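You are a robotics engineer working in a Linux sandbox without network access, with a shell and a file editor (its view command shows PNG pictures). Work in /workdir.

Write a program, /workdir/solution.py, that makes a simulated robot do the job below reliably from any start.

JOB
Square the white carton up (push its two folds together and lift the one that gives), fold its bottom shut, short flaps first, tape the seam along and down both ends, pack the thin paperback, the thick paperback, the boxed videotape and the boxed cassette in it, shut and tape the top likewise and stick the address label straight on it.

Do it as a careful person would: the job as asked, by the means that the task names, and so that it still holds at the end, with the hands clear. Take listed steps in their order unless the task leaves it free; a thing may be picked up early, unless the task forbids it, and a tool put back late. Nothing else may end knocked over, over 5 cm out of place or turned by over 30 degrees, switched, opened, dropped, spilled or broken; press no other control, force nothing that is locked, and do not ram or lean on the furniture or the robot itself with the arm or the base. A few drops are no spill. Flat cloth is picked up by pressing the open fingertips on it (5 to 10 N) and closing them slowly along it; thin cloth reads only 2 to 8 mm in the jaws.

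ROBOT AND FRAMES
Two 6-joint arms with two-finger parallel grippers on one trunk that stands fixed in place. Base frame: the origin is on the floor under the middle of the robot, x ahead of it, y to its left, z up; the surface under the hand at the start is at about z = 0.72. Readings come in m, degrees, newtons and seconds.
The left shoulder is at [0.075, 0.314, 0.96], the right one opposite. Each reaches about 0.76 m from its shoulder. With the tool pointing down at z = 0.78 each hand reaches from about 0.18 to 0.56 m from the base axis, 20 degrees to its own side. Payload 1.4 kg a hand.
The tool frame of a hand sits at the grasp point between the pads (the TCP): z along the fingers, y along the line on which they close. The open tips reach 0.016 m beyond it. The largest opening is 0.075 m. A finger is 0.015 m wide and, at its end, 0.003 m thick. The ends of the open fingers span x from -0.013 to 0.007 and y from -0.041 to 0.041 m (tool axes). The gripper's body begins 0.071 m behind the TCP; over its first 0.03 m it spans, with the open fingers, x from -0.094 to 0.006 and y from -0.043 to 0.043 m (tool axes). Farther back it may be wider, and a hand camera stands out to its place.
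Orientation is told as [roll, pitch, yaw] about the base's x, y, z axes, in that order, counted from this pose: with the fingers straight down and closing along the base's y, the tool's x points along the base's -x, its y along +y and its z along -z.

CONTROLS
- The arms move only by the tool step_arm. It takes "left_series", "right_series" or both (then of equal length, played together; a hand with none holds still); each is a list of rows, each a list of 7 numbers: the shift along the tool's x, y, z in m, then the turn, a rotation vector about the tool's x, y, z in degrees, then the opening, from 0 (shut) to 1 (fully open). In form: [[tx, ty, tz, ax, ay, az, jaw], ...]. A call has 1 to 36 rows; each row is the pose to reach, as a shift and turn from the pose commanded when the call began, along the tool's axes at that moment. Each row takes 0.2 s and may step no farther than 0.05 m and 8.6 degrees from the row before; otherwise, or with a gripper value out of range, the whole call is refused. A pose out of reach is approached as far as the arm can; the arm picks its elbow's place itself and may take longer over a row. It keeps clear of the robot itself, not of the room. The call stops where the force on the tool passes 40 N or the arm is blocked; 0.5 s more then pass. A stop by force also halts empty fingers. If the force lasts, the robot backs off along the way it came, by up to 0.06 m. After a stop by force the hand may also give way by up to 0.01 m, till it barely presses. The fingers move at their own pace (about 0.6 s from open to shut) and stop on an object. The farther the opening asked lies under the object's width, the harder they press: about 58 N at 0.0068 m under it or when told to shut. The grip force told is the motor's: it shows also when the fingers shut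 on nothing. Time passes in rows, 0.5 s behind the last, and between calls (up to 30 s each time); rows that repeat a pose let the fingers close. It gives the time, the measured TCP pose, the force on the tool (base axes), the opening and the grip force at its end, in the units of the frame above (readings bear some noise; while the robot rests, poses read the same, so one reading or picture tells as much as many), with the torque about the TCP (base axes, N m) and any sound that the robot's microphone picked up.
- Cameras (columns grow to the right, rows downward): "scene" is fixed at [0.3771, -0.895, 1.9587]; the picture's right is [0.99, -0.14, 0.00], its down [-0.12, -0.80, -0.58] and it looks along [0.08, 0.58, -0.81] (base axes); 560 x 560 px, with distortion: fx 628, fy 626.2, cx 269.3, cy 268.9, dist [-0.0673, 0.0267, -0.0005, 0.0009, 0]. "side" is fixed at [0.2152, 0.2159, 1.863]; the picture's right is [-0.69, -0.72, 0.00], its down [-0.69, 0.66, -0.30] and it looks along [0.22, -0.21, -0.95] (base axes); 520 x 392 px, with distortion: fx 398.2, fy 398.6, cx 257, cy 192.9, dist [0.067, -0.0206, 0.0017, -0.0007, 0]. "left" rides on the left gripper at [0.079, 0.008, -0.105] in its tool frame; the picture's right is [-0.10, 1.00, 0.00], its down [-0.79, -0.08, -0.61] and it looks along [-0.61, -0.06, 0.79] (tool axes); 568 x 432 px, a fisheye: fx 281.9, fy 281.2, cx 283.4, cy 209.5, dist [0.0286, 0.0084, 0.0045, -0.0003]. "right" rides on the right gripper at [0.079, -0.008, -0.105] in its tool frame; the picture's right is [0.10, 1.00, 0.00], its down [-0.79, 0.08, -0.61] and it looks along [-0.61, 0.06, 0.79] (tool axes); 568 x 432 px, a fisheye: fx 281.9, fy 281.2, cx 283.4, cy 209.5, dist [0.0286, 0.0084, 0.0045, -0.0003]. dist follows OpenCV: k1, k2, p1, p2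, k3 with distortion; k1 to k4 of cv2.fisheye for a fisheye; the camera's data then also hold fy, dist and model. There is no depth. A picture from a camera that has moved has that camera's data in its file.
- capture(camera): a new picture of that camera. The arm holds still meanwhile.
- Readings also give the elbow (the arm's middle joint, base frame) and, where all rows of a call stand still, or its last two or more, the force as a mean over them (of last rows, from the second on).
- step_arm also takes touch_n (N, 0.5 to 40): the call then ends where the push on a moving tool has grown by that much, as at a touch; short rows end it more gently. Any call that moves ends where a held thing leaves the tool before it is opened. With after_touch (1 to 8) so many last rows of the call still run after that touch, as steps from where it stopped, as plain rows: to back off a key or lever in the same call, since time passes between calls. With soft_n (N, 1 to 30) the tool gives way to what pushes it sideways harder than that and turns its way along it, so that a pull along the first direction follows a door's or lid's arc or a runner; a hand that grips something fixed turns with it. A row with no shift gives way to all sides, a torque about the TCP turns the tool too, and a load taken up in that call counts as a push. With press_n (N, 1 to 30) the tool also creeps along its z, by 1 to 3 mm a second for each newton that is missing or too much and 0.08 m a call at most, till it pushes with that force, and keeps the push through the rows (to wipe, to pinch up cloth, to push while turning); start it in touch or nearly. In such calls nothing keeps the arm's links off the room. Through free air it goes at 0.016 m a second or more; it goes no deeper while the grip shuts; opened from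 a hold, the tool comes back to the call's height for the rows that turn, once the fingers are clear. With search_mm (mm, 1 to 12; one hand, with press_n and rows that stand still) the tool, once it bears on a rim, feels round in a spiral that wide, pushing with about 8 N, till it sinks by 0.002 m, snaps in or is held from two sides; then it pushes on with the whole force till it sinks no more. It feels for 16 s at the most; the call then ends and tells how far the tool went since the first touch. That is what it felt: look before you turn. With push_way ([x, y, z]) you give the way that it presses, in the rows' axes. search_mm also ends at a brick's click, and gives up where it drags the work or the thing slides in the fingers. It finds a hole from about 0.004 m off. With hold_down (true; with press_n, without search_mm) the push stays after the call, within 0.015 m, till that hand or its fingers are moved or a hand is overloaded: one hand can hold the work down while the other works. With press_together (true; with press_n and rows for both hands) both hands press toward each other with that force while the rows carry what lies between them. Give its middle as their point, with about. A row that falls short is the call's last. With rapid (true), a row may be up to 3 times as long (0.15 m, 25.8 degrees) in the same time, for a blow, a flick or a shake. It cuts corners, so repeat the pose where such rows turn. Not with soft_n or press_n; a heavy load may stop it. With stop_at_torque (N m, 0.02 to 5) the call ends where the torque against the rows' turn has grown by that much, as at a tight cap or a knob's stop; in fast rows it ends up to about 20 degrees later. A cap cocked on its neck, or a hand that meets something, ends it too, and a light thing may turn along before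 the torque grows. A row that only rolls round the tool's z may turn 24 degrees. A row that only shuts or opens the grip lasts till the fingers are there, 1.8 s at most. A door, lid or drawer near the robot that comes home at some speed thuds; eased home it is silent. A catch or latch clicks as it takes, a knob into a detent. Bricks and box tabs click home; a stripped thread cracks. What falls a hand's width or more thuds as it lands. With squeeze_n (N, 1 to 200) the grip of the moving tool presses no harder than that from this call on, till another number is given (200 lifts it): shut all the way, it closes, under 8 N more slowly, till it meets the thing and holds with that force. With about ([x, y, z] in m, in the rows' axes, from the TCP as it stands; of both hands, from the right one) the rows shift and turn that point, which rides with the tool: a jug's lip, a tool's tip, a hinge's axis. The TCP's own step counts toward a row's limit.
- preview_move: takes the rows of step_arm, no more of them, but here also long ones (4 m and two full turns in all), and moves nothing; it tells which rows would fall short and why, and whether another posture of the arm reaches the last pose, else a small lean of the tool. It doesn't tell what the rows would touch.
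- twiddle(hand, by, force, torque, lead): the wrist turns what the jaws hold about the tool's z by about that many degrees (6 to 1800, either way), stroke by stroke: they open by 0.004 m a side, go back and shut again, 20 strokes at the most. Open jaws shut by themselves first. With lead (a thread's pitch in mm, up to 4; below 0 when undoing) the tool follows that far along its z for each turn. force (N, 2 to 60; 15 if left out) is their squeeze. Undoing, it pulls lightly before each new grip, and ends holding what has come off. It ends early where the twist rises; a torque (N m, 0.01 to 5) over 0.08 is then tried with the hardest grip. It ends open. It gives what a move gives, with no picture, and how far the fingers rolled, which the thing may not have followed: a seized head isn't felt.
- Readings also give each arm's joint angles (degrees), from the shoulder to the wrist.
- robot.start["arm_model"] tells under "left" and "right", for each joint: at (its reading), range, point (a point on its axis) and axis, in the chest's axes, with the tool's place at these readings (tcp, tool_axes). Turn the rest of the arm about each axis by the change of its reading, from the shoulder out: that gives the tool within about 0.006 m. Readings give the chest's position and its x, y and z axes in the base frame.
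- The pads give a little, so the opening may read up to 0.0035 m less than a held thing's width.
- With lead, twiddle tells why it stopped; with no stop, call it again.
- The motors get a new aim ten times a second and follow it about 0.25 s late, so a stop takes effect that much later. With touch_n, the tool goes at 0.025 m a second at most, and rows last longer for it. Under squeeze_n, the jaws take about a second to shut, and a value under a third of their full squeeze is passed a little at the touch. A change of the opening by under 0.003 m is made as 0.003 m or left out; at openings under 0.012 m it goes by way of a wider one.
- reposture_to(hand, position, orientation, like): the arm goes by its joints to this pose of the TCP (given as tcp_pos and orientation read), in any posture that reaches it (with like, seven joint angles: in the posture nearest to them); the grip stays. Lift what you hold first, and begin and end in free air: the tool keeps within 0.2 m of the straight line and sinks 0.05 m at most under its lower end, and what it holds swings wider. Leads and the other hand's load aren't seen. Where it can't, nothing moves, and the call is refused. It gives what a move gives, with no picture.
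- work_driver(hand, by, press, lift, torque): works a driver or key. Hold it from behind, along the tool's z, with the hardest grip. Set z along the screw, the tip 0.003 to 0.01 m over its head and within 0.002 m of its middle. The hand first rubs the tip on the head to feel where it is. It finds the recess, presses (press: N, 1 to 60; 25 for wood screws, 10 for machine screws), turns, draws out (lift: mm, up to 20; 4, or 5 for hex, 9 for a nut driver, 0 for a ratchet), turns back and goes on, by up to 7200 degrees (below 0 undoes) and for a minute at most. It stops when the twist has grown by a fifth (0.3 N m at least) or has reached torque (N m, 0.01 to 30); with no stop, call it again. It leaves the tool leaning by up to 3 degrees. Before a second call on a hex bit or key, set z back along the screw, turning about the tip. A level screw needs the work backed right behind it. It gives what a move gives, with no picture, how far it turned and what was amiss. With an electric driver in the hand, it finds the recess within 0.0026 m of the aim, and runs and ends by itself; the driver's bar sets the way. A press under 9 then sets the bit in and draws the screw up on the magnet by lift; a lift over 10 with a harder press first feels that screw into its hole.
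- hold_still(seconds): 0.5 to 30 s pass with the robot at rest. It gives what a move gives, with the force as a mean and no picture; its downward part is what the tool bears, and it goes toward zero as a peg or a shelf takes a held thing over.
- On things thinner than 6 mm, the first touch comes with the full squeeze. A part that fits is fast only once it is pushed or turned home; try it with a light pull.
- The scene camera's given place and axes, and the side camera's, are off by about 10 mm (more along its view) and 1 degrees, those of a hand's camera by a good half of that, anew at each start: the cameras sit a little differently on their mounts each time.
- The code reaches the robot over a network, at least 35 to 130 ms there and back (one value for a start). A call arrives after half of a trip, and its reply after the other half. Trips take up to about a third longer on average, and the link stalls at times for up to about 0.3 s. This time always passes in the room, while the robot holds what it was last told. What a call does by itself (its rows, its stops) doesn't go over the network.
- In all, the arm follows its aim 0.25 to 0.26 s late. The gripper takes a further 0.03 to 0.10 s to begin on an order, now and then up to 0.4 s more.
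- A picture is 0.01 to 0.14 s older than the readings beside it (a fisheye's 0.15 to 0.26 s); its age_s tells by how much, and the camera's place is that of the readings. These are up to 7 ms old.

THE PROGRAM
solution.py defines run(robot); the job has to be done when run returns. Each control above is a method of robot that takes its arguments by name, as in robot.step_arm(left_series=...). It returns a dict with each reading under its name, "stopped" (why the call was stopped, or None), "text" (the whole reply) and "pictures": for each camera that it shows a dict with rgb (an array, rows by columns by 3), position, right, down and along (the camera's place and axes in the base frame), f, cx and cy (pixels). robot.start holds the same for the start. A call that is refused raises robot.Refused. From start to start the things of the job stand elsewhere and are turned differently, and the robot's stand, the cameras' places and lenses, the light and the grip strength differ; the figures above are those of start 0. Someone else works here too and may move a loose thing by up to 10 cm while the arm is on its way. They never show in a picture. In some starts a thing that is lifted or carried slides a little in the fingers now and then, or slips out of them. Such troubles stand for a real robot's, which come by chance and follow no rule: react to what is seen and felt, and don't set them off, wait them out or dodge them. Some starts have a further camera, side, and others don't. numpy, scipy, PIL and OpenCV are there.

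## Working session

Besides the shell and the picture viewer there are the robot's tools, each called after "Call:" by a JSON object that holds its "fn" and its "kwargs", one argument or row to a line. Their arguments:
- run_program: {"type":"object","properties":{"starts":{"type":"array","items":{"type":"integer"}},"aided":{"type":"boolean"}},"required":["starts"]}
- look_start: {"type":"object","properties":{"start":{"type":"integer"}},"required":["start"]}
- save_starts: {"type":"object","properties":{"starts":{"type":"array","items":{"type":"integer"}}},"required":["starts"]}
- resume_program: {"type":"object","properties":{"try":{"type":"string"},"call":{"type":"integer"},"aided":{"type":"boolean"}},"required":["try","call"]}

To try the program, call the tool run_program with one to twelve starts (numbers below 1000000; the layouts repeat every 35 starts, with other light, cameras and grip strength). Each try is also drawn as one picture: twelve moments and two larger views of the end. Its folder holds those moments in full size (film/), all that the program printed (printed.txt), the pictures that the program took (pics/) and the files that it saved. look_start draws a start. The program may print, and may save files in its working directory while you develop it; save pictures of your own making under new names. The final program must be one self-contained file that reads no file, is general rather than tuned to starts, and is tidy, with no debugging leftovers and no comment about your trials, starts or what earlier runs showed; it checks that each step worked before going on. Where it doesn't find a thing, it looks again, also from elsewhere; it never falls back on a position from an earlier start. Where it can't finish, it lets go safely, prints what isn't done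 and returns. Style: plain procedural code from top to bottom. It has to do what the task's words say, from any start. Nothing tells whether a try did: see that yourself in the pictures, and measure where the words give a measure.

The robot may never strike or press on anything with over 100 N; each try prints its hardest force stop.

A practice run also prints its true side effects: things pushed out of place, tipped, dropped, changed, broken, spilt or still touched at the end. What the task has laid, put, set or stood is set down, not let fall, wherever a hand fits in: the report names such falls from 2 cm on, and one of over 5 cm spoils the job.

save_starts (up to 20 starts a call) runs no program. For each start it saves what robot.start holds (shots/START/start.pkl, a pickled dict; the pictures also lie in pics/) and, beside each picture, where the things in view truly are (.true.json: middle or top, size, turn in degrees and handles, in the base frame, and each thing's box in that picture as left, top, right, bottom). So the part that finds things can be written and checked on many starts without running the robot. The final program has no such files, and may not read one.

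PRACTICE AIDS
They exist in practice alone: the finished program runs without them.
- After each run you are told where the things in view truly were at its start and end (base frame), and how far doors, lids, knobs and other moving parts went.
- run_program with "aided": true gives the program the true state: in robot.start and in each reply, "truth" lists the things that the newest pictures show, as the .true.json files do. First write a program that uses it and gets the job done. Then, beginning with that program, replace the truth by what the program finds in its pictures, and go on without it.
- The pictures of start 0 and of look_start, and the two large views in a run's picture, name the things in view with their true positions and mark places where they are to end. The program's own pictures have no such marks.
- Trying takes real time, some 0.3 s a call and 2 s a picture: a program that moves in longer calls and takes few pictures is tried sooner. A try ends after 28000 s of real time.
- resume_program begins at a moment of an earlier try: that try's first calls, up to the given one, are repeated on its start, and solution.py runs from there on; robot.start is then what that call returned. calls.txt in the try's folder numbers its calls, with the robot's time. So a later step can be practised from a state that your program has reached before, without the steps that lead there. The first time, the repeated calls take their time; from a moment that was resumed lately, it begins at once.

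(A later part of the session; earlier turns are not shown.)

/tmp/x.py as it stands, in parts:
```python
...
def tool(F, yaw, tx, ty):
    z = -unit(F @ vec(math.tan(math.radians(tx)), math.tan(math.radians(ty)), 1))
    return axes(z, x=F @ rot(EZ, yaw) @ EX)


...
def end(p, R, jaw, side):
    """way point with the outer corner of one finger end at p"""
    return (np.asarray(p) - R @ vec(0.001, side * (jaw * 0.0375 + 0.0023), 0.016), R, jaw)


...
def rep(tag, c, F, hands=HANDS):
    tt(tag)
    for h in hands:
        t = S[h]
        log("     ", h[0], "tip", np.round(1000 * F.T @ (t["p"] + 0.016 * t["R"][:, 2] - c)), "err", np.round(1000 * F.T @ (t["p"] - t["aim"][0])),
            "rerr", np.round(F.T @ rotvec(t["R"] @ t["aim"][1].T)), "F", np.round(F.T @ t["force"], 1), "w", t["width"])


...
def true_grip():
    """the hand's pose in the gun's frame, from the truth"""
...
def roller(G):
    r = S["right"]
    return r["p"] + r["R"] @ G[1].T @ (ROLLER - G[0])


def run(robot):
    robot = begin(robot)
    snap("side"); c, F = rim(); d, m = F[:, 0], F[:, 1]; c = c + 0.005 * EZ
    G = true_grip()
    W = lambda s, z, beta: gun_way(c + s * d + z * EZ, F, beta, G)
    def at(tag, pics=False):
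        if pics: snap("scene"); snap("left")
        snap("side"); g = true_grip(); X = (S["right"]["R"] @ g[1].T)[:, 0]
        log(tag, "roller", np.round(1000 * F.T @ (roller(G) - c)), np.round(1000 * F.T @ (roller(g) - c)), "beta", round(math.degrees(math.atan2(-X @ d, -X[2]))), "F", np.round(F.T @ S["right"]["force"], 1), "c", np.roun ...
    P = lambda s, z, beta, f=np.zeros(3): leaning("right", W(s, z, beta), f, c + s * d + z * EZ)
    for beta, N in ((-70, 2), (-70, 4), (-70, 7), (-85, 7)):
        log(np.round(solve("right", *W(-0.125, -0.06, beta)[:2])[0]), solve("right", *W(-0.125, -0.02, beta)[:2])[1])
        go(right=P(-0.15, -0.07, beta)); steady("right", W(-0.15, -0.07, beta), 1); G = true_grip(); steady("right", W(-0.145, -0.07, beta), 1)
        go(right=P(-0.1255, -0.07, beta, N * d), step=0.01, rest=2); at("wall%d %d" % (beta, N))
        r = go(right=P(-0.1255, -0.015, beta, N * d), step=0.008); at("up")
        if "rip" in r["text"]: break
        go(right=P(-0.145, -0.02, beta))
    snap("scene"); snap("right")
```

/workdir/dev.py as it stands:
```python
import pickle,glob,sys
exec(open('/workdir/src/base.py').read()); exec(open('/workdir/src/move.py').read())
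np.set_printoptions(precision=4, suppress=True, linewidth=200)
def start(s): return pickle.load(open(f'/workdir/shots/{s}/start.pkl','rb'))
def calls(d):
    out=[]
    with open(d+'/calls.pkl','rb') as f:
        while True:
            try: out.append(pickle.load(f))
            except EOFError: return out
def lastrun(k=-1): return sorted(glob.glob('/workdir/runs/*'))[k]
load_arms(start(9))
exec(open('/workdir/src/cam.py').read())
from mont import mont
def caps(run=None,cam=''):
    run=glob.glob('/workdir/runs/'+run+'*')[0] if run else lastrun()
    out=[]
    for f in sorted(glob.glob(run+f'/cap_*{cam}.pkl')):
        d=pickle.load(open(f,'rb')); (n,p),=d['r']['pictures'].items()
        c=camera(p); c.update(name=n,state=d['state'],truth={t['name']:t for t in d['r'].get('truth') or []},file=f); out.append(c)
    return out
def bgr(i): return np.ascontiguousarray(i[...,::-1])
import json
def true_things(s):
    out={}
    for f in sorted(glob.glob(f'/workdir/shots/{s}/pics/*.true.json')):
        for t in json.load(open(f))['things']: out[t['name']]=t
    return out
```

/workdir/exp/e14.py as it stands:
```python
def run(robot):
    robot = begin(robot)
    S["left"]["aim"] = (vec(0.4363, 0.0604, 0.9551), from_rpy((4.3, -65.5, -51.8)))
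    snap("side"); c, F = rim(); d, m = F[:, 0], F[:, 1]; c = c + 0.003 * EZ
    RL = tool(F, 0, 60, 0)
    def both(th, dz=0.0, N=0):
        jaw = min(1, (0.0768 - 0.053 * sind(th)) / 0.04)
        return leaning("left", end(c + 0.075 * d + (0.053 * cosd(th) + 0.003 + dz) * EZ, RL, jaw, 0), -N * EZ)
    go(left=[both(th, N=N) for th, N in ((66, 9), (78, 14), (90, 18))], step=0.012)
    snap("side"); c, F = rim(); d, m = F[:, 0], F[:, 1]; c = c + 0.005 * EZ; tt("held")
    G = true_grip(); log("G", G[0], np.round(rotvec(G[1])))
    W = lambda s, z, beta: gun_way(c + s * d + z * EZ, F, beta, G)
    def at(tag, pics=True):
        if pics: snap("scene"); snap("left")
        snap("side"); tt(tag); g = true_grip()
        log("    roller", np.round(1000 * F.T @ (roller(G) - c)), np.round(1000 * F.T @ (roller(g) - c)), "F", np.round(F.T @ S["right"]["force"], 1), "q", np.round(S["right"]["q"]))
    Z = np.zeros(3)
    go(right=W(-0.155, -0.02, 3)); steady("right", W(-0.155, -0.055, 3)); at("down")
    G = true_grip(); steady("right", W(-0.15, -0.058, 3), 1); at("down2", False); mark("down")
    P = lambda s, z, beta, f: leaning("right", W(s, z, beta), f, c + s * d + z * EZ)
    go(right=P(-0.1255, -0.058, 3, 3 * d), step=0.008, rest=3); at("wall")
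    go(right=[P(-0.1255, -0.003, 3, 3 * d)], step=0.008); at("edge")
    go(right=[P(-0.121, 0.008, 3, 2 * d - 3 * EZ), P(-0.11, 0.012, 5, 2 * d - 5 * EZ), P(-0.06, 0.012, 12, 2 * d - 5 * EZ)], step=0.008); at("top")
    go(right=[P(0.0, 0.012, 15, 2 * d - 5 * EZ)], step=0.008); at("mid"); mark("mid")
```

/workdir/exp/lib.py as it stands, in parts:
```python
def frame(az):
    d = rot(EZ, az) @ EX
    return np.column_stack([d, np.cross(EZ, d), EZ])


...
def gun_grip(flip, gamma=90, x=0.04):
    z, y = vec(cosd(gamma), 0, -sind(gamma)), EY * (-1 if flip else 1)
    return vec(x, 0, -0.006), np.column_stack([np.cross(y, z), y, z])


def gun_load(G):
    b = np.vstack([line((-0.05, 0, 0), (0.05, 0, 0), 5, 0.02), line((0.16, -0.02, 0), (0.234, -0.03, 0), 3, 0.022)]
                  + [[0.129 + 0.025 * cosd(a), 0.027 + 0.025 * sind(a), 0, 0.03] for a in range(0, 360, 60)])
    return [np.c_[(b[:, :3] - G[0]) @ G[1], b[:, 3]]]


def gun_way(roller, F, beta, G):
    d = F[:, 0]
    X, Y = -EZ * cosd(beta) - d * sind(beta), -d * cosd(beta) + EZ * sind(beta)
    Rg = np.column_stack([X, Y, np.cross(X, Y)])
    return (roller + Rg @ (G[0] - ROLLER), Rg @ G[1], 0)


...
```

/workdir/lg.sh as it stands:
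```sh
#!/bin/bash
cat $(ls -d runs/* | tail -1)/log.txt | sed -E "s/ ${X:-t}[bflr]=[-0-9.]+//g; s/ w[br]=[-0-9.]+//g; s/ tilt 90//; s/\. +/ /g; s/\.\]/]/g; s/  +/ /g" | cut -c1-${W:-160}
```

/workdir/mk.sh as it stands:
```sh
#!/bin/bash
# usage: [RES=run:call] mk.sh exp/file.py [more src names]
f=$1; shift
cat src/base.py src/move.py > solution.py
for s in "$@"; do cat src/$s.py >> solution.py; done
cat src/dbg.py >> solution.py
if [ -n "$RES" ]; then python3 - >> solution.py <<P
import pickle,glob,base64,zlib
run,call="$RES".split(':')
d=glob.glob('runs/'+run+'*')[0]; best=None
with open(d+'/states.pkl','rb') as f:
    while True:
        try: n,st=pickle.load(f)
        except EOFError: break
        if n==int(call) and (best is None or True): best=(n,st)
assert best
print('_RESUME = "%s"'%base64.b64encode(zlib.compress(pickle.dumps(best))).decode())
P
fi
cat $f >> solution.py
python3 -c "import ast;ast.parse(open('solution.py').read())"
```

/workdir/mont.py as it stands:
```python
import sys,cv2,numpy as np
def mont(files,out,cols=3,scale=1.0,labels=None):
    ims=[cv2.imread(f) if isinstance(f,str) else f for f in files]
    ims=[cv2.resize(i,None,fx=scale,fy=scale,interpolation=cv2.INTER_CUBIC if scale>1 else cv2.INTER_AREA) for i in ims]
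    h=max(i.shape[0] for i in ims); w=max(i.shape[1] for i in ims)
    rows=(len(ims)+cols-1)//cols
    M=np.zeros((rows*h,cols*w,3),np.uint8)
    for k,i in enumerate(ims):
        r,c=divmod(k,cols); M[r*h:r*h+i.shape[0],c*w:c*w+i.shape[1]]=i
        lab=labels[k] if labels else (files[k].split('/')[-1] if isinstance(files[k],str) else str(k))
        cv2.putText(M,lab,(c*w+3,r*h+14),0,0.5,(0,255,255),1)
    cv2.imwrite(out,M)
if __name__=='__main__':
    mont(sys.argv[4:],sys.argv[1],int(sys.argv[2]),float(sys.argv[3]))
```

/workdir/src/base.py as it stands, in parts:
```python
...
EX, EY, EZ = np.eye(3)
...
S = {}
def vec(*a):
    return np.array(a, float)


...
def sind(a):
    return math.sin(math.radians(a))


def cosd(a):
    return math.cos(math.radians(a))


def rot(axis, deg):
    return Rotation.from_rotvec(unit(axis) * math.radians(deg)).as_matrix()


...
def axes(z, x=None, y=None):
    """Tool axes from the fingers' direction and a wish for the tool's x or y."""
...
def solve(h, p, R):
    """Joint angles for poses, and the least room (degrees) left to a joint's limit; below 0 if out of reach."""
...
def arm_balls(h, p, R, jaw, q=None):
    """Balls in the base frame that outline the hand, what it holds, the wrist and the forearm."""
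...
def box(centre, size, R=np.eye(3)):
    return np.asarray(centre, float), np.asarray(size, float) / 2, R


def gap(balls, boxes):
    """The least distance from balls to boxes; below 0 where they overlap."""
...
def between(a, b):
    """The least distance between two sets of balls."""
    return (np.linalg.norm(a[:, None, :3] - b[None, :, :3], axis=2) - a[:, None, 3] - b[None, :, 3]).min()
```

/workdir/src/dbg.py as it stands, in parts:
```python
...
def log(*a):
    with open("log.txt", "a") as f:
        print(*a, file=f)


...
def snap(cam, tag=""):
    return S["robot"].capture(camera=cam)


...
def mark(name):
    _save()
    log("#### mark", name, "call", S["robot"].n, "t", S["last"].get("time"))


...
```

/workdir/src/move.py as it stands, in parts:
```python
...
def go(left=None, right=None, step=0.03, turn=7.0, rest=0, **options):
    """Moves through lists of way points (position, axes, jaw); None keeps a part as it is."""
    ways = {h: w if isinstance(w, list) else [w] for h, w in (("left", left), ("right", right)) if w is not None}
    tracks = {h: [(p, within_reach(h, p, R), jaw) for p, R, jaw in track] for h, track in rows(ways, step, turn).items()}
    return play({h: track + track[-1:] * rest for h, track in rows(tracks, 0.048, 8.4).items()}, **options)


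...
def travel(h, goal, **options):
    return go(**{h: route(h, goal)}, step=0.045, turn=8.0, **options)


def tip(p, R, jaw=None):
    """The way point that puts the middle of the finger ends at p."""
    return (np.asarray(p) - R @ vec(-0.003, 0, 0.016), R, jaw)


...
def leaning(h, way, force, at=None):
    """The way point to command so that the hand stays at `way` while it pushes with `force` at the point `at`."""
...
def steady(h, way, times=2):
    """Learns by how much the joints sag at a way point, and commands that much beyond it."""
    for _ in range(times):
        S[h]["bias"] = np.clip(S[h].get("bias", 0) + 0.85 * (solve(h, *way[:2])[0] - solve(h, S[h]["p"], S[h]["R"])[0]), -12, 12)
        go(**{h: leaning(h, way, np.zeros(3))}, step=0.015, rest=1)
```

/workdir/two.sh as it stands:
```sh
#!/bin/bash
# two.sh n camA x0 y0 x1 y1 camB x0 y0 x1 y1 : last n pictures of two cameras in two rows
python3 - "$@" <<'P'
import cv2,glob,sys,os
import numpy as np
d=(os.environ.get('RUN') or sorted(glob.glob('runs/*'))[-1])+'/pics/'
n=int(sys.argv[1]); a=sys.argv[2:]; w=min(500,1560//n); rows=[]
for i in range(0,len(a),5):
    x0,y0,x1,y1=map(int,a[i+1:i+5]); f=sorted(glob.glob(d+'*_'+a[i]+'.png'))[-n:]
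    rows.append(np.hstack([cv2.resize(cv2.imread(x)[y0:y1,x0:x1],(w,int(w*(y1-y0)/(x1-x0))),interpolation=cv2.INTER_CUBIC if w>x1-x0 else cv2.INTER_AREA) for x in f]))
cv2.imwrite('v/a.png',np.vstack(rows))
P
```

Call:
{"fn": "resume_program", "kwargs": {
  "try": "049_start9",
  "call": 132,
  "aided": true
}}

```text
start 9: the program ran to its end; ended at 230 s after 10 calls; force stops 0; side effects: post gun is still touched; post carton back bottom is still touched; post carton front bottom is still touched; picture: runs/056_start9/film.png
truly, at the start (base frame, m): white carton middle [0.495, 0.045, 0.722], turned -90.0 degrees; thin paperback middle [0.639, 0.417, 0.782], turned -132.0 degrees; white carton inside top [0.437, 0.045, 0.798], turned -90.0 degrees; thick paperback middle [0.601, 0.375, 0.783], turned -132.0 degrees; boxed videotape middle [0.561, 0.331, 0.78], turned -132.0 degrees; boxed cassette middle [0.525, 0.292, 0.763], turned -132.0 degrees; address label middle [0.445, -0.448, 0.803], turned -90.0 degrees; white carton back bottom flap middle [0.393, -0.105, 0.731], turned to 0.0 degrees (shut 90.0, open 0.0); white carton front bottom flap middle [0.393, 0.045, 0.722], turned to 0.0 degrees (shut 90.0, open 0.0); white carton left bottom flap middle [0.397, 0.08, 0.728], turned to 0.0 degrees (shut 90.0, open 0.0); white carton back wall middle [0.494, -0.105, 0.731], turned to 178.0 degrees (shut 90.0, open 0.0); white carton left wall middle [0.495, 0.08, 0.728], turned to 2.0 degrees (shut 90.0, open 0.0); white carton back top flap middle [0.596, -0.105, 0.731], turned to 0.0 degrees (shut 90.0, open 0.0); white carton front top flap middle [0.596, 0.045, 0.722], turned to 0.0 degrees (shut 90.0, open 0.0); white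 carton left top flap middle [0.592, 0.08, 0.728], turned to 0.0 degrees (shut 90.0, open 0.0); blue tape gun middle [0.508, -0.306, 0.757], turned 2.0 degrees
truly, at the end (base frame, m): white carton middle [0.426, -0.048, 0.859], turned -48.0 degrees; thin paperback middle [0.639, 0.417, 0.782], turned -132.0 degrees; white carton inside top [0.482, 0.004, 0.916], turned -48.0 degrees; thick paperback middle [0.601, 0.375, 0.783], turned -132.0 degrees; boxed videotape middle [0.561, 0.331, 0.78], turned -132.0 degrees; boxed cassette middle [0.525, 0.292, 0.763], turned -132.0 degrees; address label middle [0.445, -0.448, 0.803], turned -90.0 degrees; white carton left bottom flap middle [0.433, 0.058, 0.918], turned to 90.0 degrees (shut 90.0, open 0.0); white carton left wall middle [0.407, 0.087, 0.859], turned to 89.8 degrees (shut 90.0, open 0.0); white carton front bottom flap middle [0.454, -0.022, 0.922], turned to 90.3 degrees (shut 90.0, open 0.0); white carton back bottom flap middle [0.511, 0.03, 0.922], turned to 90.3 degrees (shut 90.0, open 0.0); blue tape gun middle [0.672, -0.193, 0.886], turned 131.0 degrees; white carton back wall middle [0.539, 0.056, 0.859], turned to 90.2 degrees (shut 90.0, open 0.0); white carton right bottom flap middle [0.532, -0.05, 0.918], turned to 90.0 degrees (shut 90.0, open 0.0); white carton left top flap middle [0.407, 0.087, 0.761], turned to -0.0 degrees (shut 90.0, open 0.0); white carton front top flap middle [0.426, -0.047, 0.758], turned to 1.2 degrees (shut 90.0, open 0.0)
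truly, parts that move: white carton back bottom flap turns from 90 (shut) to 0 (open) degrees: 0 at the start, 0 to 90.3 on the way, 90.3 at the end; white carton front bottom flap turns from 90 (shut) to 0 (open) degrees: 0 at the start, 0 to 90.3 on the way, 90.3 at the end; white carton left bottom flap turns from 90 (shut) to 0 (open) degrees: 0 at the start, 0 to 90 on the way, 90 at the end; white carton back wall turns from 90 (shut) to 0 (open) degrees: 178 at the start, 90.2 to 178 on the way, 90.2 at the end; white carton left wall turns from 90 (shut) to 0 (open) degrees: 2 at the start, 2 to 89.8 on the way, 89.8 at the end; white carton back top flap turns from 90 (shut) to 0 (open) degrees: 0 at the start, 0 to 0 on the way, 0 at the end; white carton front top flap turns from 90 (shut) to 0 (open) degrees: 0 at the start, 0 to 1.2 on the way, 1.2 at the end; white carton left top flap turns from 90 (shut) to 0 (open) degrees: 0 at the start, 0 to 0 on the way, -0 at the end
```

```bash
cd /workdir; ./lg.sh
```

```text
[-11 76 47 -21 23 62] 12.839696874705659
wall-70 2 roller [-134 -19 -48] [-126 -16 -54] beta -83 F [ 0.5 1.2 -4.8] c [ 0 0 -5]
 ~~ call 139 ['heard: rip']
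up roller [-134 -18 1] [-126 -13 -10] beta -82 F [-6.3 -4.3 -6.9] c [ 0 0 -5]
```

```bash
cd /workdir; python3 - <<'P'
s=open('exp/e15.py').read()
i=s.index('    for beta, N in')
s=s[:i]+'''    RL = tool(F, 0, 60, 0)
    go(left=[end(c + 0.085 * d + 0.01 * EZ, RL, 0.6, 0), end(c + 0.16 * d + 0.03 * EZ, RL, 0.6, 0)])
    travel("left", (vec(0.36, 0.46, 0.95), axes(vec(0.55, -0.55, -0.6), x=-EZ), 1)); at("away"); mark("away")
    go(right=[P(0.05, 0.012, 25, -3 * EZ), P(0.085, 0.012, 35, -2.5 * EZ)], step=0.008); at("near")
    go(right=[P(0.108, 0.012, 45, -2 * EZ)], step=0.005); at("edge"); mark("edge")
    go(right=[P(0.118, 0.008, 60, -1.0 * EZ), P(0.122, -0.002, 72)], step=0.004, turn=4); at("round")
    log(np.round(S["right"]["q"]))
    go(right=[P(0.105, -0.06, 75)], step=0.005); at("down", True); mark("down")
    go(right=[P(0.103, -0.06, 50), P(0.098, -0.06, 30)], step=0.005, turn=5); at("cut")
    go(right=[P(0.15, -0.05, 36), P(0.15, 0.05, 30), P(0.0, 0.07, 10)], step=0.02); at("off", True)
'''
open('exp/e15.py','w').write(s)
P
cat exp/lib.py exp/e15.py > /tmp/x.py; RES=049:148 ./mk.sh /tmp/x.py
```

```text
(no output)
```

Call:
{"fn": "resume_program", "kwargs": {
  "try": "049_start9",
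  "call": 148,
  "aided": true
}}

```text
start 9: the program ran to its end; ended at 267 s after 20 calls; force stops 0; side effects: post gun is still touched; picture: runs/057_start9/film.png
truly, at the start (base frame, m): white carton middle [0.495, 0.045, 0.722], turned -90.0 degrees; thin paperback middle [0.639, 0.417, 0.782], turned -132.0 degrees; white carton inside top [0.437, 0.045, 0.798], turned -90.0 degrees; thick paperback middle [0.601, 0.375, 0.783], turned -132.0 degrees; boxed videotape middle [0.561, 0.331, 0.78], turned -132.0 degrees; boxed cassette middle [0.525, 0.292, 0.763], turned -132.0 degrees; address label middle [0.445, -0.448, 0.803], turned -90.0 degrees; white carton back bottom flap middle [0.393, -0.105, 0.731], turned to 0.0 degrees (shut 90.0, open 0.0); white carton front bottom flap middle [0.393, 0.045, 0.722], turned to 0.0 degrees (shut 90.0, open 0.0); white carton left bottom flap middle [0.397, 0.08, 0.728], turned to 0.0 degrees (shut 90.0, open 0.0); white carton back wall middle [0.494, -0.105, 0.731], turned to 178.0 degrees (shut 90.0, open 0.0); white carton left wall middle [0.495, 0.08, 0.728], turned to 2.0 degrees (shut 90.0, open 0.0); white carton back top flap middle [0.596, -0.105, 0.731], turned to 0.0 degrees (shut 90.0, open 0.0); white carton front top flap middle [0.596, 0.045, 0.722], turned to 0.0 degrees (shut 90.0, open 0.0); white carton left top flap middle [0.592, 0.08, 0.728], turned to 0.0 degrees (shut 90.0, open 0.0); blue tape gun middle [0.508, -0.306, 0.757], turned 2.0 degrees
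truly, at the end (base frame, m): white carton middle [0.444, -0.069, 0.859], turned -47.0 degrees; thin paperback middle [0.639, 0.417, 0.782], turned -132.0 degrees; white carton inside top [0.501, -0.017, 0.916], turned -47.0 degrees; thick paperback middle [0.601, 0.375, 0.783], turned -132.0 degrees; boxed videotape middle [0.561, 0.331, 0.78], turned -132.0 degrees; boxed cassette middle [0.525, 0.292, 0.763], turned -132.0 degrees; address label middle [0.445, -0.448, 0.803], turned -90.0 degrees; blue tape gun middle [0.5, -0.013, 1.143], turned -46.0 degrees; white carton front bottom flap middle [0.472, -0.043, 0.922], turned to 90.2 degrees (shut 90.0, open 0.0); white carton left bottom flap middle [0.451, 0.037, 0.918], turned to 89.9 degrees (shut 90.0, open 0.0); white carton back bottom flap middle [0.529, 0.009, 0.922], turned to 90.2 degrees (shut 90.0, open 0.0); white carton right bottom flap middle [0.551, -0.071, 0.918], turned to 89.9 degrees (shut 90.0, open 0.0); order rack middle [0.582, 0.355, 0.735], turned -132.0 degrees; white carton left wall middle [0.425, 0.065, 0.859], turned to 89.8 degrees (shut 90.0, open 0.0); white carton back wall middle [0.557, 0.035, 0.859], turned to 90.2 degrees (shut 90.0, open 0.0); white carton right wall middle [0.577, -0.099, 0.859], turned to 89.8 degrees (shut 90.0, open 0.0)
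truly, parts that move: white carton back bottom flap turns from 90 (shut) to 0 (open) degrees: 0 at the start, 0 to 90.3 on the way, 90.2 at the end; white carton front bottom flap turns from 90 (shut) to 0 (open) degrees: 0 at the start, 0 to 90.3 on the way, 90.2 at the end; white carton left bottom flap turns from 90 (shut) to 0 (open) degrees: 0 at the start, 0 to 90 on the way, 89.9 at the end; white carton back wall turns from 90 (shut) to 0 (open) degrees: 178 at the start, 90.2 to 178 on the way, 90.2 at the end; white carton left wall turns from 90 (shut) to 0 (open) degrees: 2 at the start, 2 to 89.8 on the way, 89.8 at the end; white carton back top flap turns from 90 (shut) to 0 (open) degrees: 0 at the start, 0 to 1.5 on the way, 1.5 at the end; white carton front top flap turns from 90 (shut) to 0 (open) degrees: 0 at the start, 0 to 1.2 on the way, 1.2 at the end; white carton left top flap turns from 90 (shut) to 0 (open) degrees: 0 at the start, 0 to 0 on the way, -0 at the end
```

```bash
cd /workdir; ./lg.sh;  ./two.sh 2 scene 180 150 420 390
```

```text
away roller [31 -3 9] [33 -4 10] beta 9 F [-1.6 -3.8 3.1] c [ 0 0 -5]
#### mark away call 152 t 236.8
 ~~ call 153 ['heard: rip, rip, rip']
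near roller [98 -9 9] [100 -9 9] beta 31 F [-1.8 3.1 -1.5] c [ 0 0 -5]
edge roller [130 -8 -6] [133 -10 -9] beta 38 F [-4.6 6.1 -6 ] c [ 0 0 -5]
#### mark edge call 156 t 244.4
round roller [133 -12 -18] [130 -11 -17] beta 65 F [-6.5 6 -2.5] c [ 0 0 -5]
[ 84 35 94 -30 144 -58]
down roller [117 -12 -74] [115 -9 -71] beta 67 F [ 1 0.8 -1.3] c [-12 0 -5]
#### mark down call 162 t 254.3
cut roller [110 -10 -61] [117 -10 -63] beta 26 F [ 3 -4 -3.7] c [-26 1 -5]
 ~~ call 165 ['heard: snap']
off roller [-1 -3 70] [ 3 -0 69] beta 10 F [ 1.2 6.9 -10.1] c [-26 1 -5]
```

View /workdir/v/a.png

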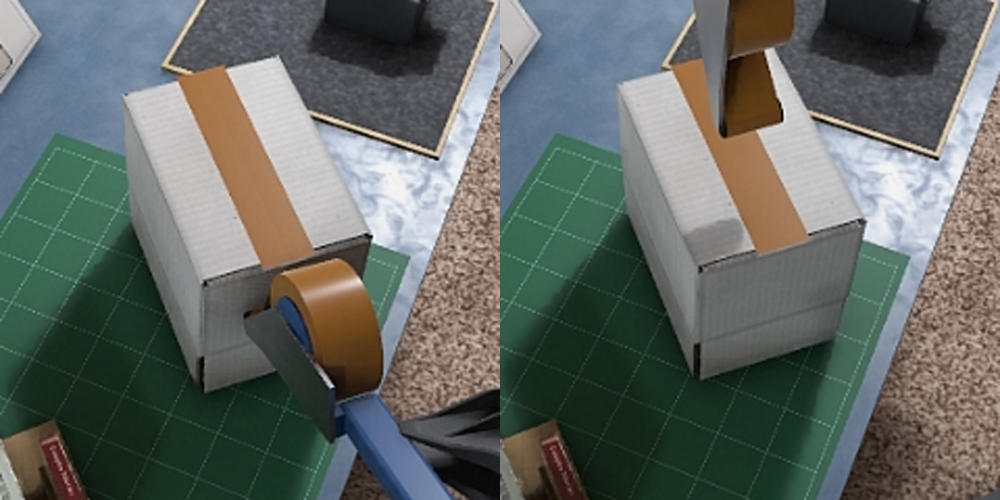

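```bash
cd /workdir; cat > /tmp/a.py <<'P'
exec(open('/workdir/dev.py').read()); exec(open('/workdir/exp/lib.py').read())
import itertools
def scan(c,az,gamma=82,betas=(55,70)):
    F=frame(az); d,m=F[:,0],F[:,1]; G=gun_grip(1,gamma,0.03); S['right']['load']=gun_load(G)
    W=lambda s,z,b: gun_way(c+s*d+z*EZ,F,b,G)
    ws=[W(0.105,0.012,betas[0]),W(0.125,-0.0,betas[0]),W(0.125,-0.055,betas[1])]
    rb=np.vstack([arm_balls('right',w[0],w[1],0.3) for w in ws])[::2]
    room=min(solve('right',*w[:2])[1] for w in ws+[W(-0.14,-0.055,-60),W(-0.12,0.012,-40),W(0,0.012,0)])
    best=[]
    for s,t,ta,tl,roll in itertools.product((-0.04,0.0,0.04),(-0.055,),range(-90,1,15),(30,45,60,75),(-90,-45,0,45,90)):
        z=vec(cosd(ta)*sind(tl),sind(ta)*sind(tl),-cosd(tl)); R=axes(z,x=-EZ)@rot(EZ,roll)
        w=tip(c+s*d+t*m,R)
        q,r=solve('left',w[0],R)
        if r<6: continue
        lb=arm_balls('left',w[0],R,0.0,q)
        far=np.linalg.norm(lb[:,:3]-(c+s*d+t*m),axis=1)>0.035
        if gap(lb[far],[box(c-0.1*EZ,(0.227,0.157,0.2),F)])<0.008: continue
        best.append((round(between(lb[::2],rb),3),s,t,ta,tl,roll,round(float(r))))
    best.sort(reverse=True)
    print(c,az,'right room %.0f'%room,best[:3])
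for c in (vec(0.48,0,0.924),vec(0.48,-0.05,0.924),vec(0.44,-0.03,0.924)):
  for az in (120,132,145):
    scan(c,az)
P
time python3 /tmp/a.py
```

```text
[0.48  0.    0.924] 120 right room 32 [(np.float64(0.004), -0.04, -0.055, -15, 30, 90, 18), (np.float64(-0.005), 0.0, -0.055, 0, 30, 90, 24), (np.float64(-0.007), 0.0, -0.055, 0, 30, 45, 13)]
[0.48  0.    0.924] 132 right room 20 [(np.float64(-0.005), 0.04, -0.055, -30, 30, -90, 35), (np.float64(-0.005), 0.04, -0.055, -60, 45, -45, 59), (np.float64(-0.006), 0.04, -0.055, -60, 45, 0, 62)]
[0.48  0.    0.924] 145 right room -58 [(np.float64(0.052), 0.0, -0.055, -90, 60, -90, 26), (np.float64(0.05), 0.04, -0.055, -90, 60, -90, 29), (np.float64(0.043), 0.0, -0.055, -90, 60, -45, 29)]
[ 0.48  -0.05   0.924] 120 right room 33 [(np.float64(-0.016), -0.04, -0.055, 0, 45, 90, 10), (np.float64(-0.02), 0.04, -0.055, -30, 30, -90, 30), (np.float64(-0.021), -0.04, -0.055, 0, 45, 0, 11)]
[ 0.48  -0.05   0.924] 132 right room 13 [(np.float64(0.004), 0.0, -0.055, -90, 60, -90, 19), (np.float64(0.001), 0.04, -0.055, -75, 45, 0, 47), (np.float64(-0.001), 0.04, -0.055, -75, 60, -90, 40)]
[ 0.48  -0.05   0.924] 145 right room -64 [(np.float64(0.069), 0.0, -0.055, -90, 60, -90, 25), (np.float64(0.065), 0.04, -0.055, -90, 60, -90, 31), (np.float64(0.059), 0.0, -0.055, -90, 60, -45, 27)]
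[ 0.44  -0.03   0.924] 120 right room 28 [(np.float64(-0.0), -0.04, -0.055, 0, 45, 90, 33), (np.float64(-0.006), -0.04, -0.055, 0, 45, 45, 28), (np.float64(-0.007), 0.0, -0.055, 0, 30, 90, 27)]
[ 0.44  -0.03   0.924] 132 right room 26 [(np.float64(0.011), -0.04, -0.055, -90, 60, -90, 26), (np.float64(0.01), 0.04, -0.055, -75, 45, 0, 55), (np.float64(0.01), 0.0, -0.055, -90, 60, -90, 32)]
[ 0.44  -0.03   0.924] 145 right room -29 [(np.float64(0.075), 0.0, -0.055, -90, 60, -90, 32), (np.float64(0.07), -0.04, -0.055, -90, 60, -90, 29), (np.float64(0.069), 0.04, -0.055, -90, 60, -90, 31)]
real	0m3.144s
user	0m2.692s
sys	0m0.145s
```

```bash
cd /workdir; cat > /tmp/a.py <<'P'
exec(open('/workdir/dev.py').read()); exec(open('/workdir/exp/lib.py').read())
import itertools
def scan(c,az,gamma=82,betas=(55,70),b1=-60):
    F=frame(az); d,m=F[:,0],F[:,1]; G=gun_grip(1,gamma,0.03); S['right']['load']=gun_load(G)
    W=lambda s,z,b: gun_way(c+s*d+z*EZ,F,b,G)
    ws=[W(0.105,0.012,betas[0]),W(0.125,-0.0,betas[0]),W(0.125,-0.055,betas[1])]
    rb=np.vstack([arm_balls('right',w[0],w[1],0.3) for w in ws])[::2]
    rooms=[round(float(solve('right',*w[:2])[1])) for w in [W(-0.145,-0.055,b1),W(-0.12,0.012,-40),W(0,0.012,0)]+ws[1:]]
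    body=gap(rb,[box((-0.1, 0, 0.72), (0.4, 0.8, 0.4))])
    best=[]
    for s,t,ta,tl,roll in itertools.product((-0.04,0.0,0.04),(-0.055,),range(-105,1,15),(30,45,60,70),(-90,-45,0,45,90)):
        z=vec(cosd(ta)*sind(tl),sind(ta)*sind(tl),-cosd(tl)); R=axes(z,x=-EZ)@rot(EZ,roll)
        w=tip(c+s*d+t*m,R)
        q,r=solve('left',w[0],R)
        if r<10: continue
        lb=arm_balls('left',w[0],R,0.0,q)
        far=np.linalg.norm(lb[:,:3]-(c+s*d+t*m),axis=1)>0.035
        if gap(lb[far],[box(c-0.1*EZ,(0.227,0.157,0.2),F)])<0.008: continue
        best.append((round(1000*between(lb[::2],rb)),s,ta,tl,roll,round(float(r))))
    best.sort(reverse=True)
    print(c[:2],az,gamma,betas,'right',rooms,'body %.0f'%(1000*body),best[:2])
if __name__=='__main__':
  for b in ((65,65),(80,80)): scan(vec(0.482,0.004,0.924),132,82,b)
  for gamma in (90,105):
   for c in (vec(0.48,0,0.924),vec(0.48,-0.05,0.924),vec(0.44,-0.05,0.924)):
    for az in (130,140,150):
      scan(c,az,gamma,(50,62))
P
time python3 /tmp/a.py
```

```text
[0.482 0.004] 132 82 (65, 65) right [17, 31, 64, 42, 42] body 62 [(23, 0.04, -90, 45, 0, 31), (22, 0.04, -75, 45, -45, 44)]
[0.482 0.004] 132 82 (80, 80) right [17, 31, 64, 38, 35] body -8 [(59, 0.0, -60, 30, 45, 37), (58, 0.04, -90, 60, -45, 30)]
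[0.48 0.  ] 130 90 (50, 62) right [37, 44, 65, 53, 37] body 60 [(-15, 0.04, -15, 30, -45, 49), (-15, 0.0, -75, 45, 45, 30)]
[0.48 0.  ] 140 90 (50, 62) right [-16, 23, 63, 49, 29] body 56 [(28, 0.0, -90, 60, -90, 24), (24, 0.04, -90, 60, -90, 29)]
[0.48 0.  ] 150 90 (50, 62) right [-67, -32, 50, 45, 23] body 55 [(79, 0.0, -90, 70, -90, 20), (79, -0.04, -90, 70, -90, 18)]
[ 0.48 -0.05] 130 90 (50, 62) right [32, 38, 62, 49, 31] body 60 [(-5, 0.0, -90, 60, -90, 18), (-7, 0.04, -105, 60, 0, 11)]
[ 0.48 -0.05] 140 90 (50, 62) right [-25, 21, 55, 47, 24] body 55 [(49, 0.04, -105, 70, 0, 18), (44, 0.0, -90, 60, -90, 23)]
[ 0.48 -0.05] 150 90 (50, 62) right [-70, -33, 43, 35, 20] body 55 [(98, 0.0, -90, 70, -90, 23), (97, -0.04, -90, 70, -90, 19)]
[ 0.44 -0.05] 130 90 (50, 62) right [32, 37, 55, 49, 30] body 55 [(27, 0.04, -105, 60, -90, 16), (23, 0.04, -105, 70, -45, 18)]
[ 0.44 -0.05] 140 90 (50, 62) right [21, 31, 57, 45, 24] body 55 [(75, 0.04, -105, 70, -90, 18), (67, 0.04, -105, 60, -90, 21)]
[ 0.44 -0.05] 150 90 (50, 62) right [-37, 14, 44, 33, 19] body 46 [(113, 0.0, -105, 70, -90, 11), (106, 0.0, -105, 70, -45, 18)]
[0.48 0.  ] 130 105 (50, 62) right [25, 33, 35, 32, 20] body 41 [(3, 0.04, -45, 30, 0, 44), (-4, 0.04, -60, 30, 45, 43)]
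[0.48 0.  ] 140 105 (50, 62) right [21, 40, 34, 28, 13] body 33 [(28, 0.0, -90, 60, -90, 24), (24, 0.04, -90, 60, -90, 29)]
[0.48 0.  ] 150 105 (50, 62) right [-38, 13, 32, 27, 6] body 30 [(79, 0.0, -90, 70, -90, 20), (78, -0.04, -90, 70, -90, 18)]
[ 0.48 -0.05] 130 105 (50, 62) right [27, 32, 34, 28, 14] body 40 [(-5, 0.0, -90, 60, -90, 18), (-7, 0.04, -105, 60, 0, 11)]
[ 0.48 -0.05] 140 105 (50, 62) right [17, 39, 32, 27, 7] body 32 [(49, 0.04, -105, 70, 0, 18), (44, 0.0, -90, 60, -90, 23)]
[ 0.48 -0.05] 150 105 (50, 62) right [-41, 12, 29, 27, 2] body 29 [(98, 0.0, -90, 70, -90, 23), (96, -0.04, -90, 70, -90, 19)]
[ 0.44 -0.05] 130 105 (50, 62) right [19, 27, 34, 27, 12] body 25 [(27, 0.04, -105, 60, -90, 16), (23, 0.04, -105, 70, -45, 18)]
[ 0.44 -0.05] 140 105 (50, 62) right [29, 32, 32, 26, 6] body 24 [(75, 0.04, -105, 70, -90, 18), (67, 0.04, -105, 60, -90, 21)]
[ 0.44 -0.05] 150 105 (50, 62) right [6, 36, 28, 24, 1] body 25 [(113, 0.0, -105, 70, -90, 11), (105, 0.0, -105, 70, -45, 18)]
real	0m4.860s
user	0m4.847s
sys	0m0.105s
```

```bash
cd /workdir; cat > /tmp/b.py <<'P'
exec(open('/workdir/dev.py').read()); exec(open('/workdir/exp/lib.py').read())
import itertools
def scan(c,az,gamma=82,path=((0,0.012,10),(0.05,0.012,25),(0.105,0.012,42),(0.125,0,55),(0.125,-0.055,65))):
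    F=frame(az); d,m=F[:,0],F[:,1]; G=gun_grip(1,gamma,0.03); S['right']['load']=gun_load(G)
    W=lambda s,z,b: gun_way(c+s*d+z*EZ,F,b,G)
    rb=[arm_balls('right',*W(*p)[:2],0.3)[::2] for p in path]
    best=[]
    for s,t,ta,tl,roll in itertools.product((-0.07,-0.04,0.0,0.04,0.08),(-0.062,),range(-120,1,15),(30,45,60,70,80),(-110,-90,-45,0,45,90)):
        z=vec(cosd(ta)*sind(tl),sind(ta)*sind(tl),-cosd(tl)); R=axes(z,x=-EZ)@rot(EZ,roll)
        w=tip(c+s*d+t*m,R)
        q,r=solve('left',w[0],R)
        if r<8: continue
        lb=arm_balls('left',w[0],R,0.0,q)
        far=np.linalg.norm(lb[:,:3]-(c+s*d+t*m),axis=1)>0.035
        if gap(lb[far],[box(c-0.1*EZ,(0.227,0.157,0.2),F)])<0.006: continue
        cl=[round(1000*between(lb[far][::2],b)) for b in rb]
        best.append((min(cl),cl,s,ta,tl,roll,round(float(r))))
    best.sort(reverse=True)
    print(c[:2],az,gamma,*best[:2])
if __name__=='__main__':
  scan(vec(0.482,0.004,0.924),132,76)
  for top in (0.924,0.853):
   for c in (vec(0.48,0,top),vec(0.45,0,top),vec(0.45,-0.04,top)):
    for az in (135,145):
      scan(c,az,95)
P
time python3 /tmp/b.py
```

```text
[0.482 0.004] 132 76 (7, [118, 79, 41, 7, 62], 0.08, -90, 80, -110, 8) (4, [113, 79, 37, 4, 61], 0.08, -90, 80, -90, 8)
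[0.48 0.  ] 135 95 (21, [117, 80, 49, 21, 69], 0.08, -90, 80, -110, 8) (20, [86, 61, 36, 20, 63], 0.04, -90, 70, -110, 19)
[0.48 0.  ] 145 95 (68, [112, 82, 71, 68, 79], 0.08, -90, 80, -110, 8) (68, [92, 71, 77, 68, 92], 0.04, -90, 80, -110, 9)
[0.45 0.  ] 135 95 (30, [117, 80, 45, 30, 69], 0.08, -90, 80, -110, 8) (29, [86, 61, 31, 29, 63], 0.04, -90, 70, -110, 19)
[0.45 0.  ] 145 95 (73, [74, 76, 74, 73, 99], 0.0, -90, 80, -110, 11) (72, [74, 73, 72, 73, 97], 0.0, -90, 80, -90, 11)
[ 0.45 -0.04] 135 95 (63, [107, 76, 69, 63, 81], 0.08, -105, 70, -110, 12) (60, [100, 77, 67, 60, 78], 0.08, -105, 70, -90, 11)
[ 0.45 -0.04] 145 95 (80, [80, 99, 87, 85, 101], -0.07, -90, 80, -110, 17) (77, [77, 103, 85, 84, 102], -0.07, -90, 80, -90, 17)
[0.48 0.  ] 135 95 (49, [103, 70, 49, 51, 79], 0.08, -105, 60, -110, 10) (44, [117, 80, 44, 46, 69], 0.08, -90, 80, -110, 8)
[0.48 0.  ] 145 95 (74, [74, 76, 74, 80, 99], 0.0, -90, 80, -110, 11) (72, [74, 73, 72, 81, 97], 0.0, -90, 80, -90, 11)
[0.45 0.  ] 135 95 (68, [107, 76, 68, 72, 81], 0.08, -105, 70, -110, 9) (63, [100, 77, 63, 71, 78], 0.08, -105, 70, -90, 8)
[0.45 0.  ] 145 95 (75, [80, 99, 75, 80, 108], -0.07, -90, 80, -110, 13) (74, [101, 77, 74, 82, 87], 0.08, -105, 70, -110, 15)
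[ 0.45 -0.04] 135 95 (69, [107, 76, 69, 76, 81], 0.08, -105, 70, -110, 19) (67, [100, 77, 67, 74, 78], 0.08, -105, 70, -90, 19)
[ 0.45 -0.04] 145 95 (80, [80, 99, 88, 94, 115], -0.07, -90, 80, -110, 17) (78, [104, 83, 78, 84, 89], 0.08, -105, 80, -110, 9)
real	0m9.527s
user	0m9.188s
sys	0m0.169s
```

```bash
cd /workdir; python3 - <<'P'
s=open('exp/e15.py').read()
i=s.index('    RL = tool(F, 0, 60, 0)')
s=s[:i]+'''    for beta in (-44, -52, -60, -68):
        go(right=P(-0.15, -0.055, beta)); steady("right", W(-0.15, -0.055, beta), 1); snap("side"); G = true_grip(); steady("right", W(-0.145, -0.055, beta), 1); at("free")
        go(right=P(-0.1255, -0.055, beta, 2.5 * d), step=0.01, rest=2)
        r = go(right=P(-0.1255, -0.008, beta, 2.5 * d), step=0.008); at("up%d" % beta)
        if "rip" in r["text"]: break
        go(right=P(-0.145, -0.02, beta))
    go(right=[P(-0.1235, 0.004, -45, 1.5 * d - 1.5 * EZ), P(-0.115, 0.0115, -35, 0.5 * d - 2.5 * EZ), P(-0.1, 0.012, -25, -3 * EZ)], step=0.004, turn=4); at("corner")
    go(right=[P(-0.05, 0.012, -10, -3 * EZ), P(0.0, 0.012, 5, -3 * EZ)], step=0.008); at("mid")
    RL = tool(F, 0, 60, 0)
    S["room"]["carton"] = [box(c - 0.1 * EZ, (0.227, 0.157, 0.2), F)]
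    go(left=[end(c + 0.085 * d + 0.01 * EZ, RL, 0.6, 0), end(c + 0.14 * d + 0.04 * EZ, RL, 0.3, 0)])
    R = axes(vec(0, -sind(70), -cosd(70)), x=-EZ) @ rot(EZ, -100)
    H = lambda dz, N: leaning("left", tip(c + 0.04 * d - 0.062 * m + dz * EZ, R, 0), -N * EZ)
    travel("left", H(0.04, 0)); go(left=[H(0.004, 0), H(0, 10)], step=0.012); rep("hold", c, F, ["left"]); snap("scene"); mark("hold")
    go(right=[P(0.05, 0.012, 20, -3 * EZ), P(0.095, 0.012, 35, -2.5 * EZ)], step=0.008); at("near")
    go(right=[P(0.108, 0.012, 42, -2 * EZ - 1 * d), P(0.121, 0.006, 47, -1.0 * EZ - 2 * d), P(0.1255, -0.01, 56, -2.5 * d)], step=0.004, turn=4); at("round")
    go(right=[P(0.1255, -0.025, 64, -2.5 * d), P(0.1255, -0.055, 66, -2.5 * d)], step=0.005); at("down", True); mark("down")
    go(right=[P(0.1255, -0.055, 48, -2 * d), P(0.1255, -0.055, 30, -2 * d)], step=0.005, turn=5); at("cut")
    go(right=[P(0.15, -0.05, 30), P(0.15, 0.05, 20), P(0.0, 0.07, 10)], step=0.02); at("off", True)
'''
open('exp/e15.py','w').write(s)
P
cat exp/lib.py exp/e15.py > /tmp/x.py; RES=049:132 ./mk.sh /tmp/x.py
```

```text
(no output)
```

Call:
{"fn": "resume_program", "kwargs": {
  "try": "049_start9",
  "call": 132,
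  "aided": true
}}

```text
start 9: the program ran to its end; ended at 291 s after 60 calls; force stops 0; side effects: post gun is still touched; post carton back bottom is still touched; picture: runs/058_start9/film.png
truly, at the start (base frame, m): white carton middle [0.495, 0.045, 0.722], turned -90.0 degrees; thin paperback middle [0.639, 0.417, 0.782], turned -132.0 degrees; white carton inside top [0.437, 0.045, 0.798], turned -90.0 degrees; thick paperback middle [0.601, 0.375, 0.783], turned -132.0 degrees; boxed videotape middle [0.561, 0.331, 0.78], turned -132.0 degrees; boxed cassette middle [0.525, 0.292, 0.763], turned -132.0 degrees; address label middle [0.445, -0.448, 0.803], turned -90.0 degrees; white carton back bottom flap middle [0.393, -0.105, 0.731], turned to 0.0 degrees (shut 90.0, open 0.0); white carton front bottom flap middle [0.393, 0.045, 0.722], turned to 0.0 degrees (shut 90.0, open 0.0); white carton left bottom flap middle [0.397, 0.08, 0.728], turned to 0.0 degrees (shut 90.0, open 0.0); white carton back wall middle [0.494, -0.105, 0.731], turned to 178.0 degrees (shut 90.0, open 0.0); white carton left wall middle [0.495, 0.08, 0.728], turned to 2.0 degrees (shut 90.0, open 0.0); white carton back top flap middle [0.596, -0.105, 0.731], turned to 0.0 degrees (shut 90.0, open 0.0); white carton front top flap middle [0.596, 0.045, 0.722], turned to 0.0 degrees (shut 90.0, open 0.0); white carton left top flap middle [0.592, 0.08, 0.728], turned to 0.0 degrees (shut 90.0, open 0.0); blue tape gun middle [0.508, -0.306, 0.757], turned 2.0 degrees
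truly, at the end (base frame, m): white carton middle [0.32, 0.123, 0.859], turned -70.0 degrees; thin paperback middle [0.639, 0.417, 0.782], turned -132.0 degrees; white carton inside top [0.392, 0.149, 0.916], turned -70.0 degrees; thick paperback middle [0.601, 0.375, 0.783], turned -132.0 degrees; boxed videotape middle [0.561, 0.331, 0.78], turned -132.0 degrees; boxed cassette middle [0.525, 0.292, 0.763], turned -132.0 degrees; address label middle [0.445, -0.448, 0.803], turned -90.0 degrees; white carton right bottom flap middle [0.418, 0.078, 0.919], turned to 89.2 degrees (shut 90.0, open 0.0); white carton back bottom flap middle [0.431, 0.158, 0.93], turned to 77.3 degrees (shut 90.0, open 0.0); blue tape gun middle [0.405, 0.081, 1.063], turned -67.0 degrees; white carton back wall middle [0.466, 0.171, 0.859], turned to 91.5 degrees (shut 90.0, open 0.0); white carton right wall middle [0.43, 0.041, 0.859], turned to 88.5 degrees (shut 90.0, open 0.0); white carton front bottom flap middle [0.348, 0.133, 0.946], turned to 52.2 degrees (shut 90.0, open 0.0); white carton left bottom flap middle [0.367, 0.216, 0.919], turned to 88.6 degrees (shut 90.0, open 0.0); white carton right top flap middle [0.43, 0.041, 0.761], turned to 0.1 degrees (shut 90.0, open 0.0); white carton back top flap middle [0.466, 0.171, 0.758], turned to -1.3 degrees (shut 90.0, open 0.0)
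truly, parts that move: white carton back bottom flap turns from 90 (shut) to 0 (open) degrees: 0 at the start, 0 to 90.3 on the way, 77.3 at the end; white carton front bottom flap turns from 90 (shut) to 0 (open) degrees: 0 at the start, 0 to 90.3 on the way, 52.2 at the end; white carton left bottom flap turns from 90 (shut) to 0 (open) degrees: 0 at the start, 0 to 90 on the way, 88.6 at the end; white carton back wall turns from 90 (shut) to 0 (open) degrees: 178 at the start, 90.2 to 178 on the way, 91.5 at the end; white carton left wall turns from 90 (shut) to 0 (open) degrees: 2 at the start, 2 to 89.8 on the way, 89.8 at the end; white carton back top flap turns from 90 (shut) to 0 (open) degrees: 0 at the start, -1.7 to 1.2 on the way, -1.3 at the end; white carton front top flap turns from 90 (shut) to 0 (open) degrees: 0 at the start, 0 to 1.2 on the way, 1.2 at the end; white carton left top flap turns from 90 (shut) to 0 (open) degrees: 0 at the start, 0 to 0 on the way, -0 at the end
```

```bash
cd /workdir; ./lg.sh;  ./two.sh 3 scene 160 130 420 390
```

```text
free roller [-140 -2 -49] [-140 -3 -50] beta -45 F [ 7.2 6.5 -4.5] c [ 0 0 -5]
up-44 roller [-123 -8 -7] [-124 -6 -9] beta -45 F [-3.1 0.3 -7.4] c [ 1 -1 -5]
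free roller [-146 -1 -50] [-146 -0 -51] beta -52 F [ 0.3 -1.5 -7.2] c [ 0 0 -5]
 ~~ call 148 ['heard: rip']
up-52 roller [-119 3 0] [-123 4 0] beta -53 F [-1.3 -0.3 -7.1] c [ 0 0 -5]
free roller [-152 -5 -84] [-154 -4 -81] beta -55 F [ 2.1 2.2 -1.5] c [ 0 0 -5]
up-60 roller [-122 -0 -20] [-125 0 -20] beta -61 F [-6.2 -4.6 -5.9] c [ 0 0 -5]
free roller [-138 5 -83] [-128 17 -98] beta -69 F [ 6.6 4.9 -0.4] c [ 0 0 -5]
up-68 roller [-128 -7 -49] [-125 1 -66] beta -69 F [-5.3 -2.3 -7.6] c [ 0 0 -5]
corner roller [-110 8 -19] [-123 2 -24] beta -30 F [-10.1 -8.8 -2.1] c [ 0 0 -5]
 ~~ call 173 ['heard: rip']
mid roller [-65 19 -15] [-95 3 -5] beta 13 F [-8.9 -2.6 -3.5] c [23 1 10]
 ~~ call 175 ['heard: rip']
 T hold t=278.9: C[0.335, 0.04, 0.859] yaw -46.0; bb=73.8 bf=52.2 bl=88.6 br=88.7
 l tip [ 48 -55 -1] err [ 4 12 27] rerr [ 9 2 -1] F [ 1.1 1.3 12.9] w 0.0
#### mark hold call 178 t 278.9
near roller [ 52 59 -12] [47 40 -3] beta 39 F [-5.2 -2.2 0.3] c [170 -29 -5]
round roller [57 61 -4] [53 43 2] beta 43 F [-15 8.8 -5.2] c [170 -29 -5]
down roller [57 61 -4] [53 43 2] beta 43 F [-15.5 8.4 -5.1] c [170 -29 -5]
#### mark down call 186 t 289.3
cut roller [57 61 -4] [53 43 2] beta 43 F [-14.8 8.4 -4.4] c [170 -29 -5]
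off roller [57 61 -4] [53 43 2] beta 43 F [-14.2 8 -4.8] c [169 -30 -5]
```

View /workdir/v/a.png

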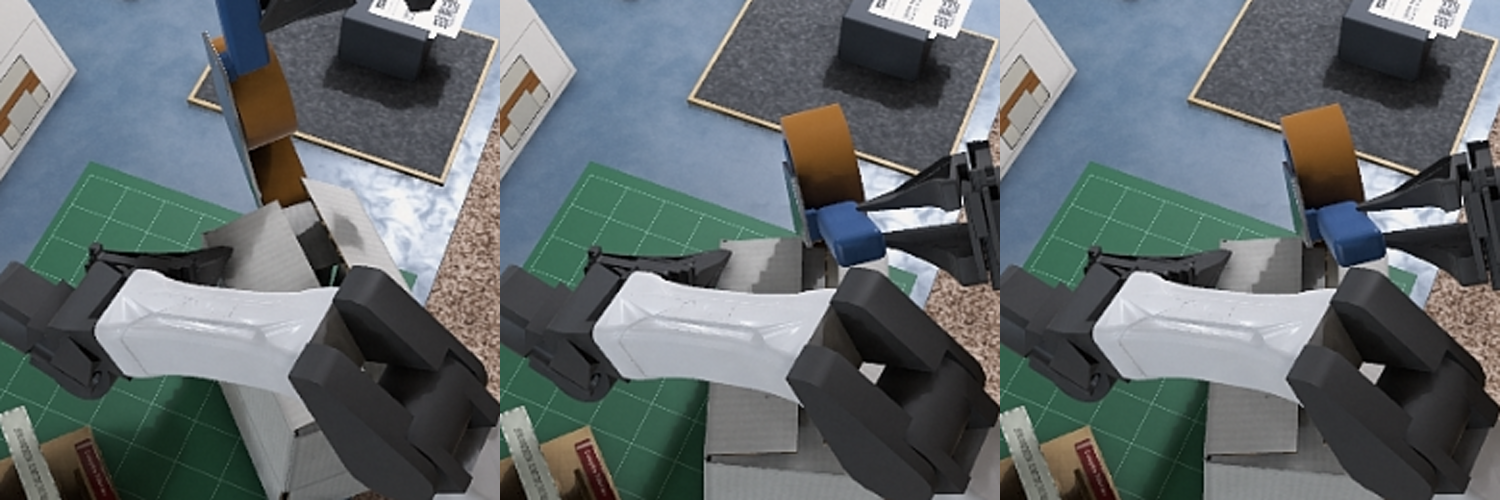

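```bash
cd /workdir; python3 - <<'P'
s=open('exp/e15.py').read()
s=s.replace("for beta in (-44, -52, -60, -68):","for beta in (-62,):").replace('''        if "rip" in r["text"]: break
        go(right=P(-0.145, -0.02, beta))
''','').replace("P(-0.1235, 0.004, -45,","P(-0.1235, 0.004, -50,").replace('at("mid")','at("mid")\n    if abs((roller(G) - c) @ d) > 0.03: return')
s=s.replace("go(right=P(-0.15, -0.055, beta)); steady","go(right=P(-0.155, -0.055, beta), turn=5); steady")
open('exp/e15.py','w').write(s)
P
cat exp/lib.py exp/e15.py > /tmp/x.py; RES=049:132 ./mk.sh /tmp/x.py
```

```text
(no output)
```

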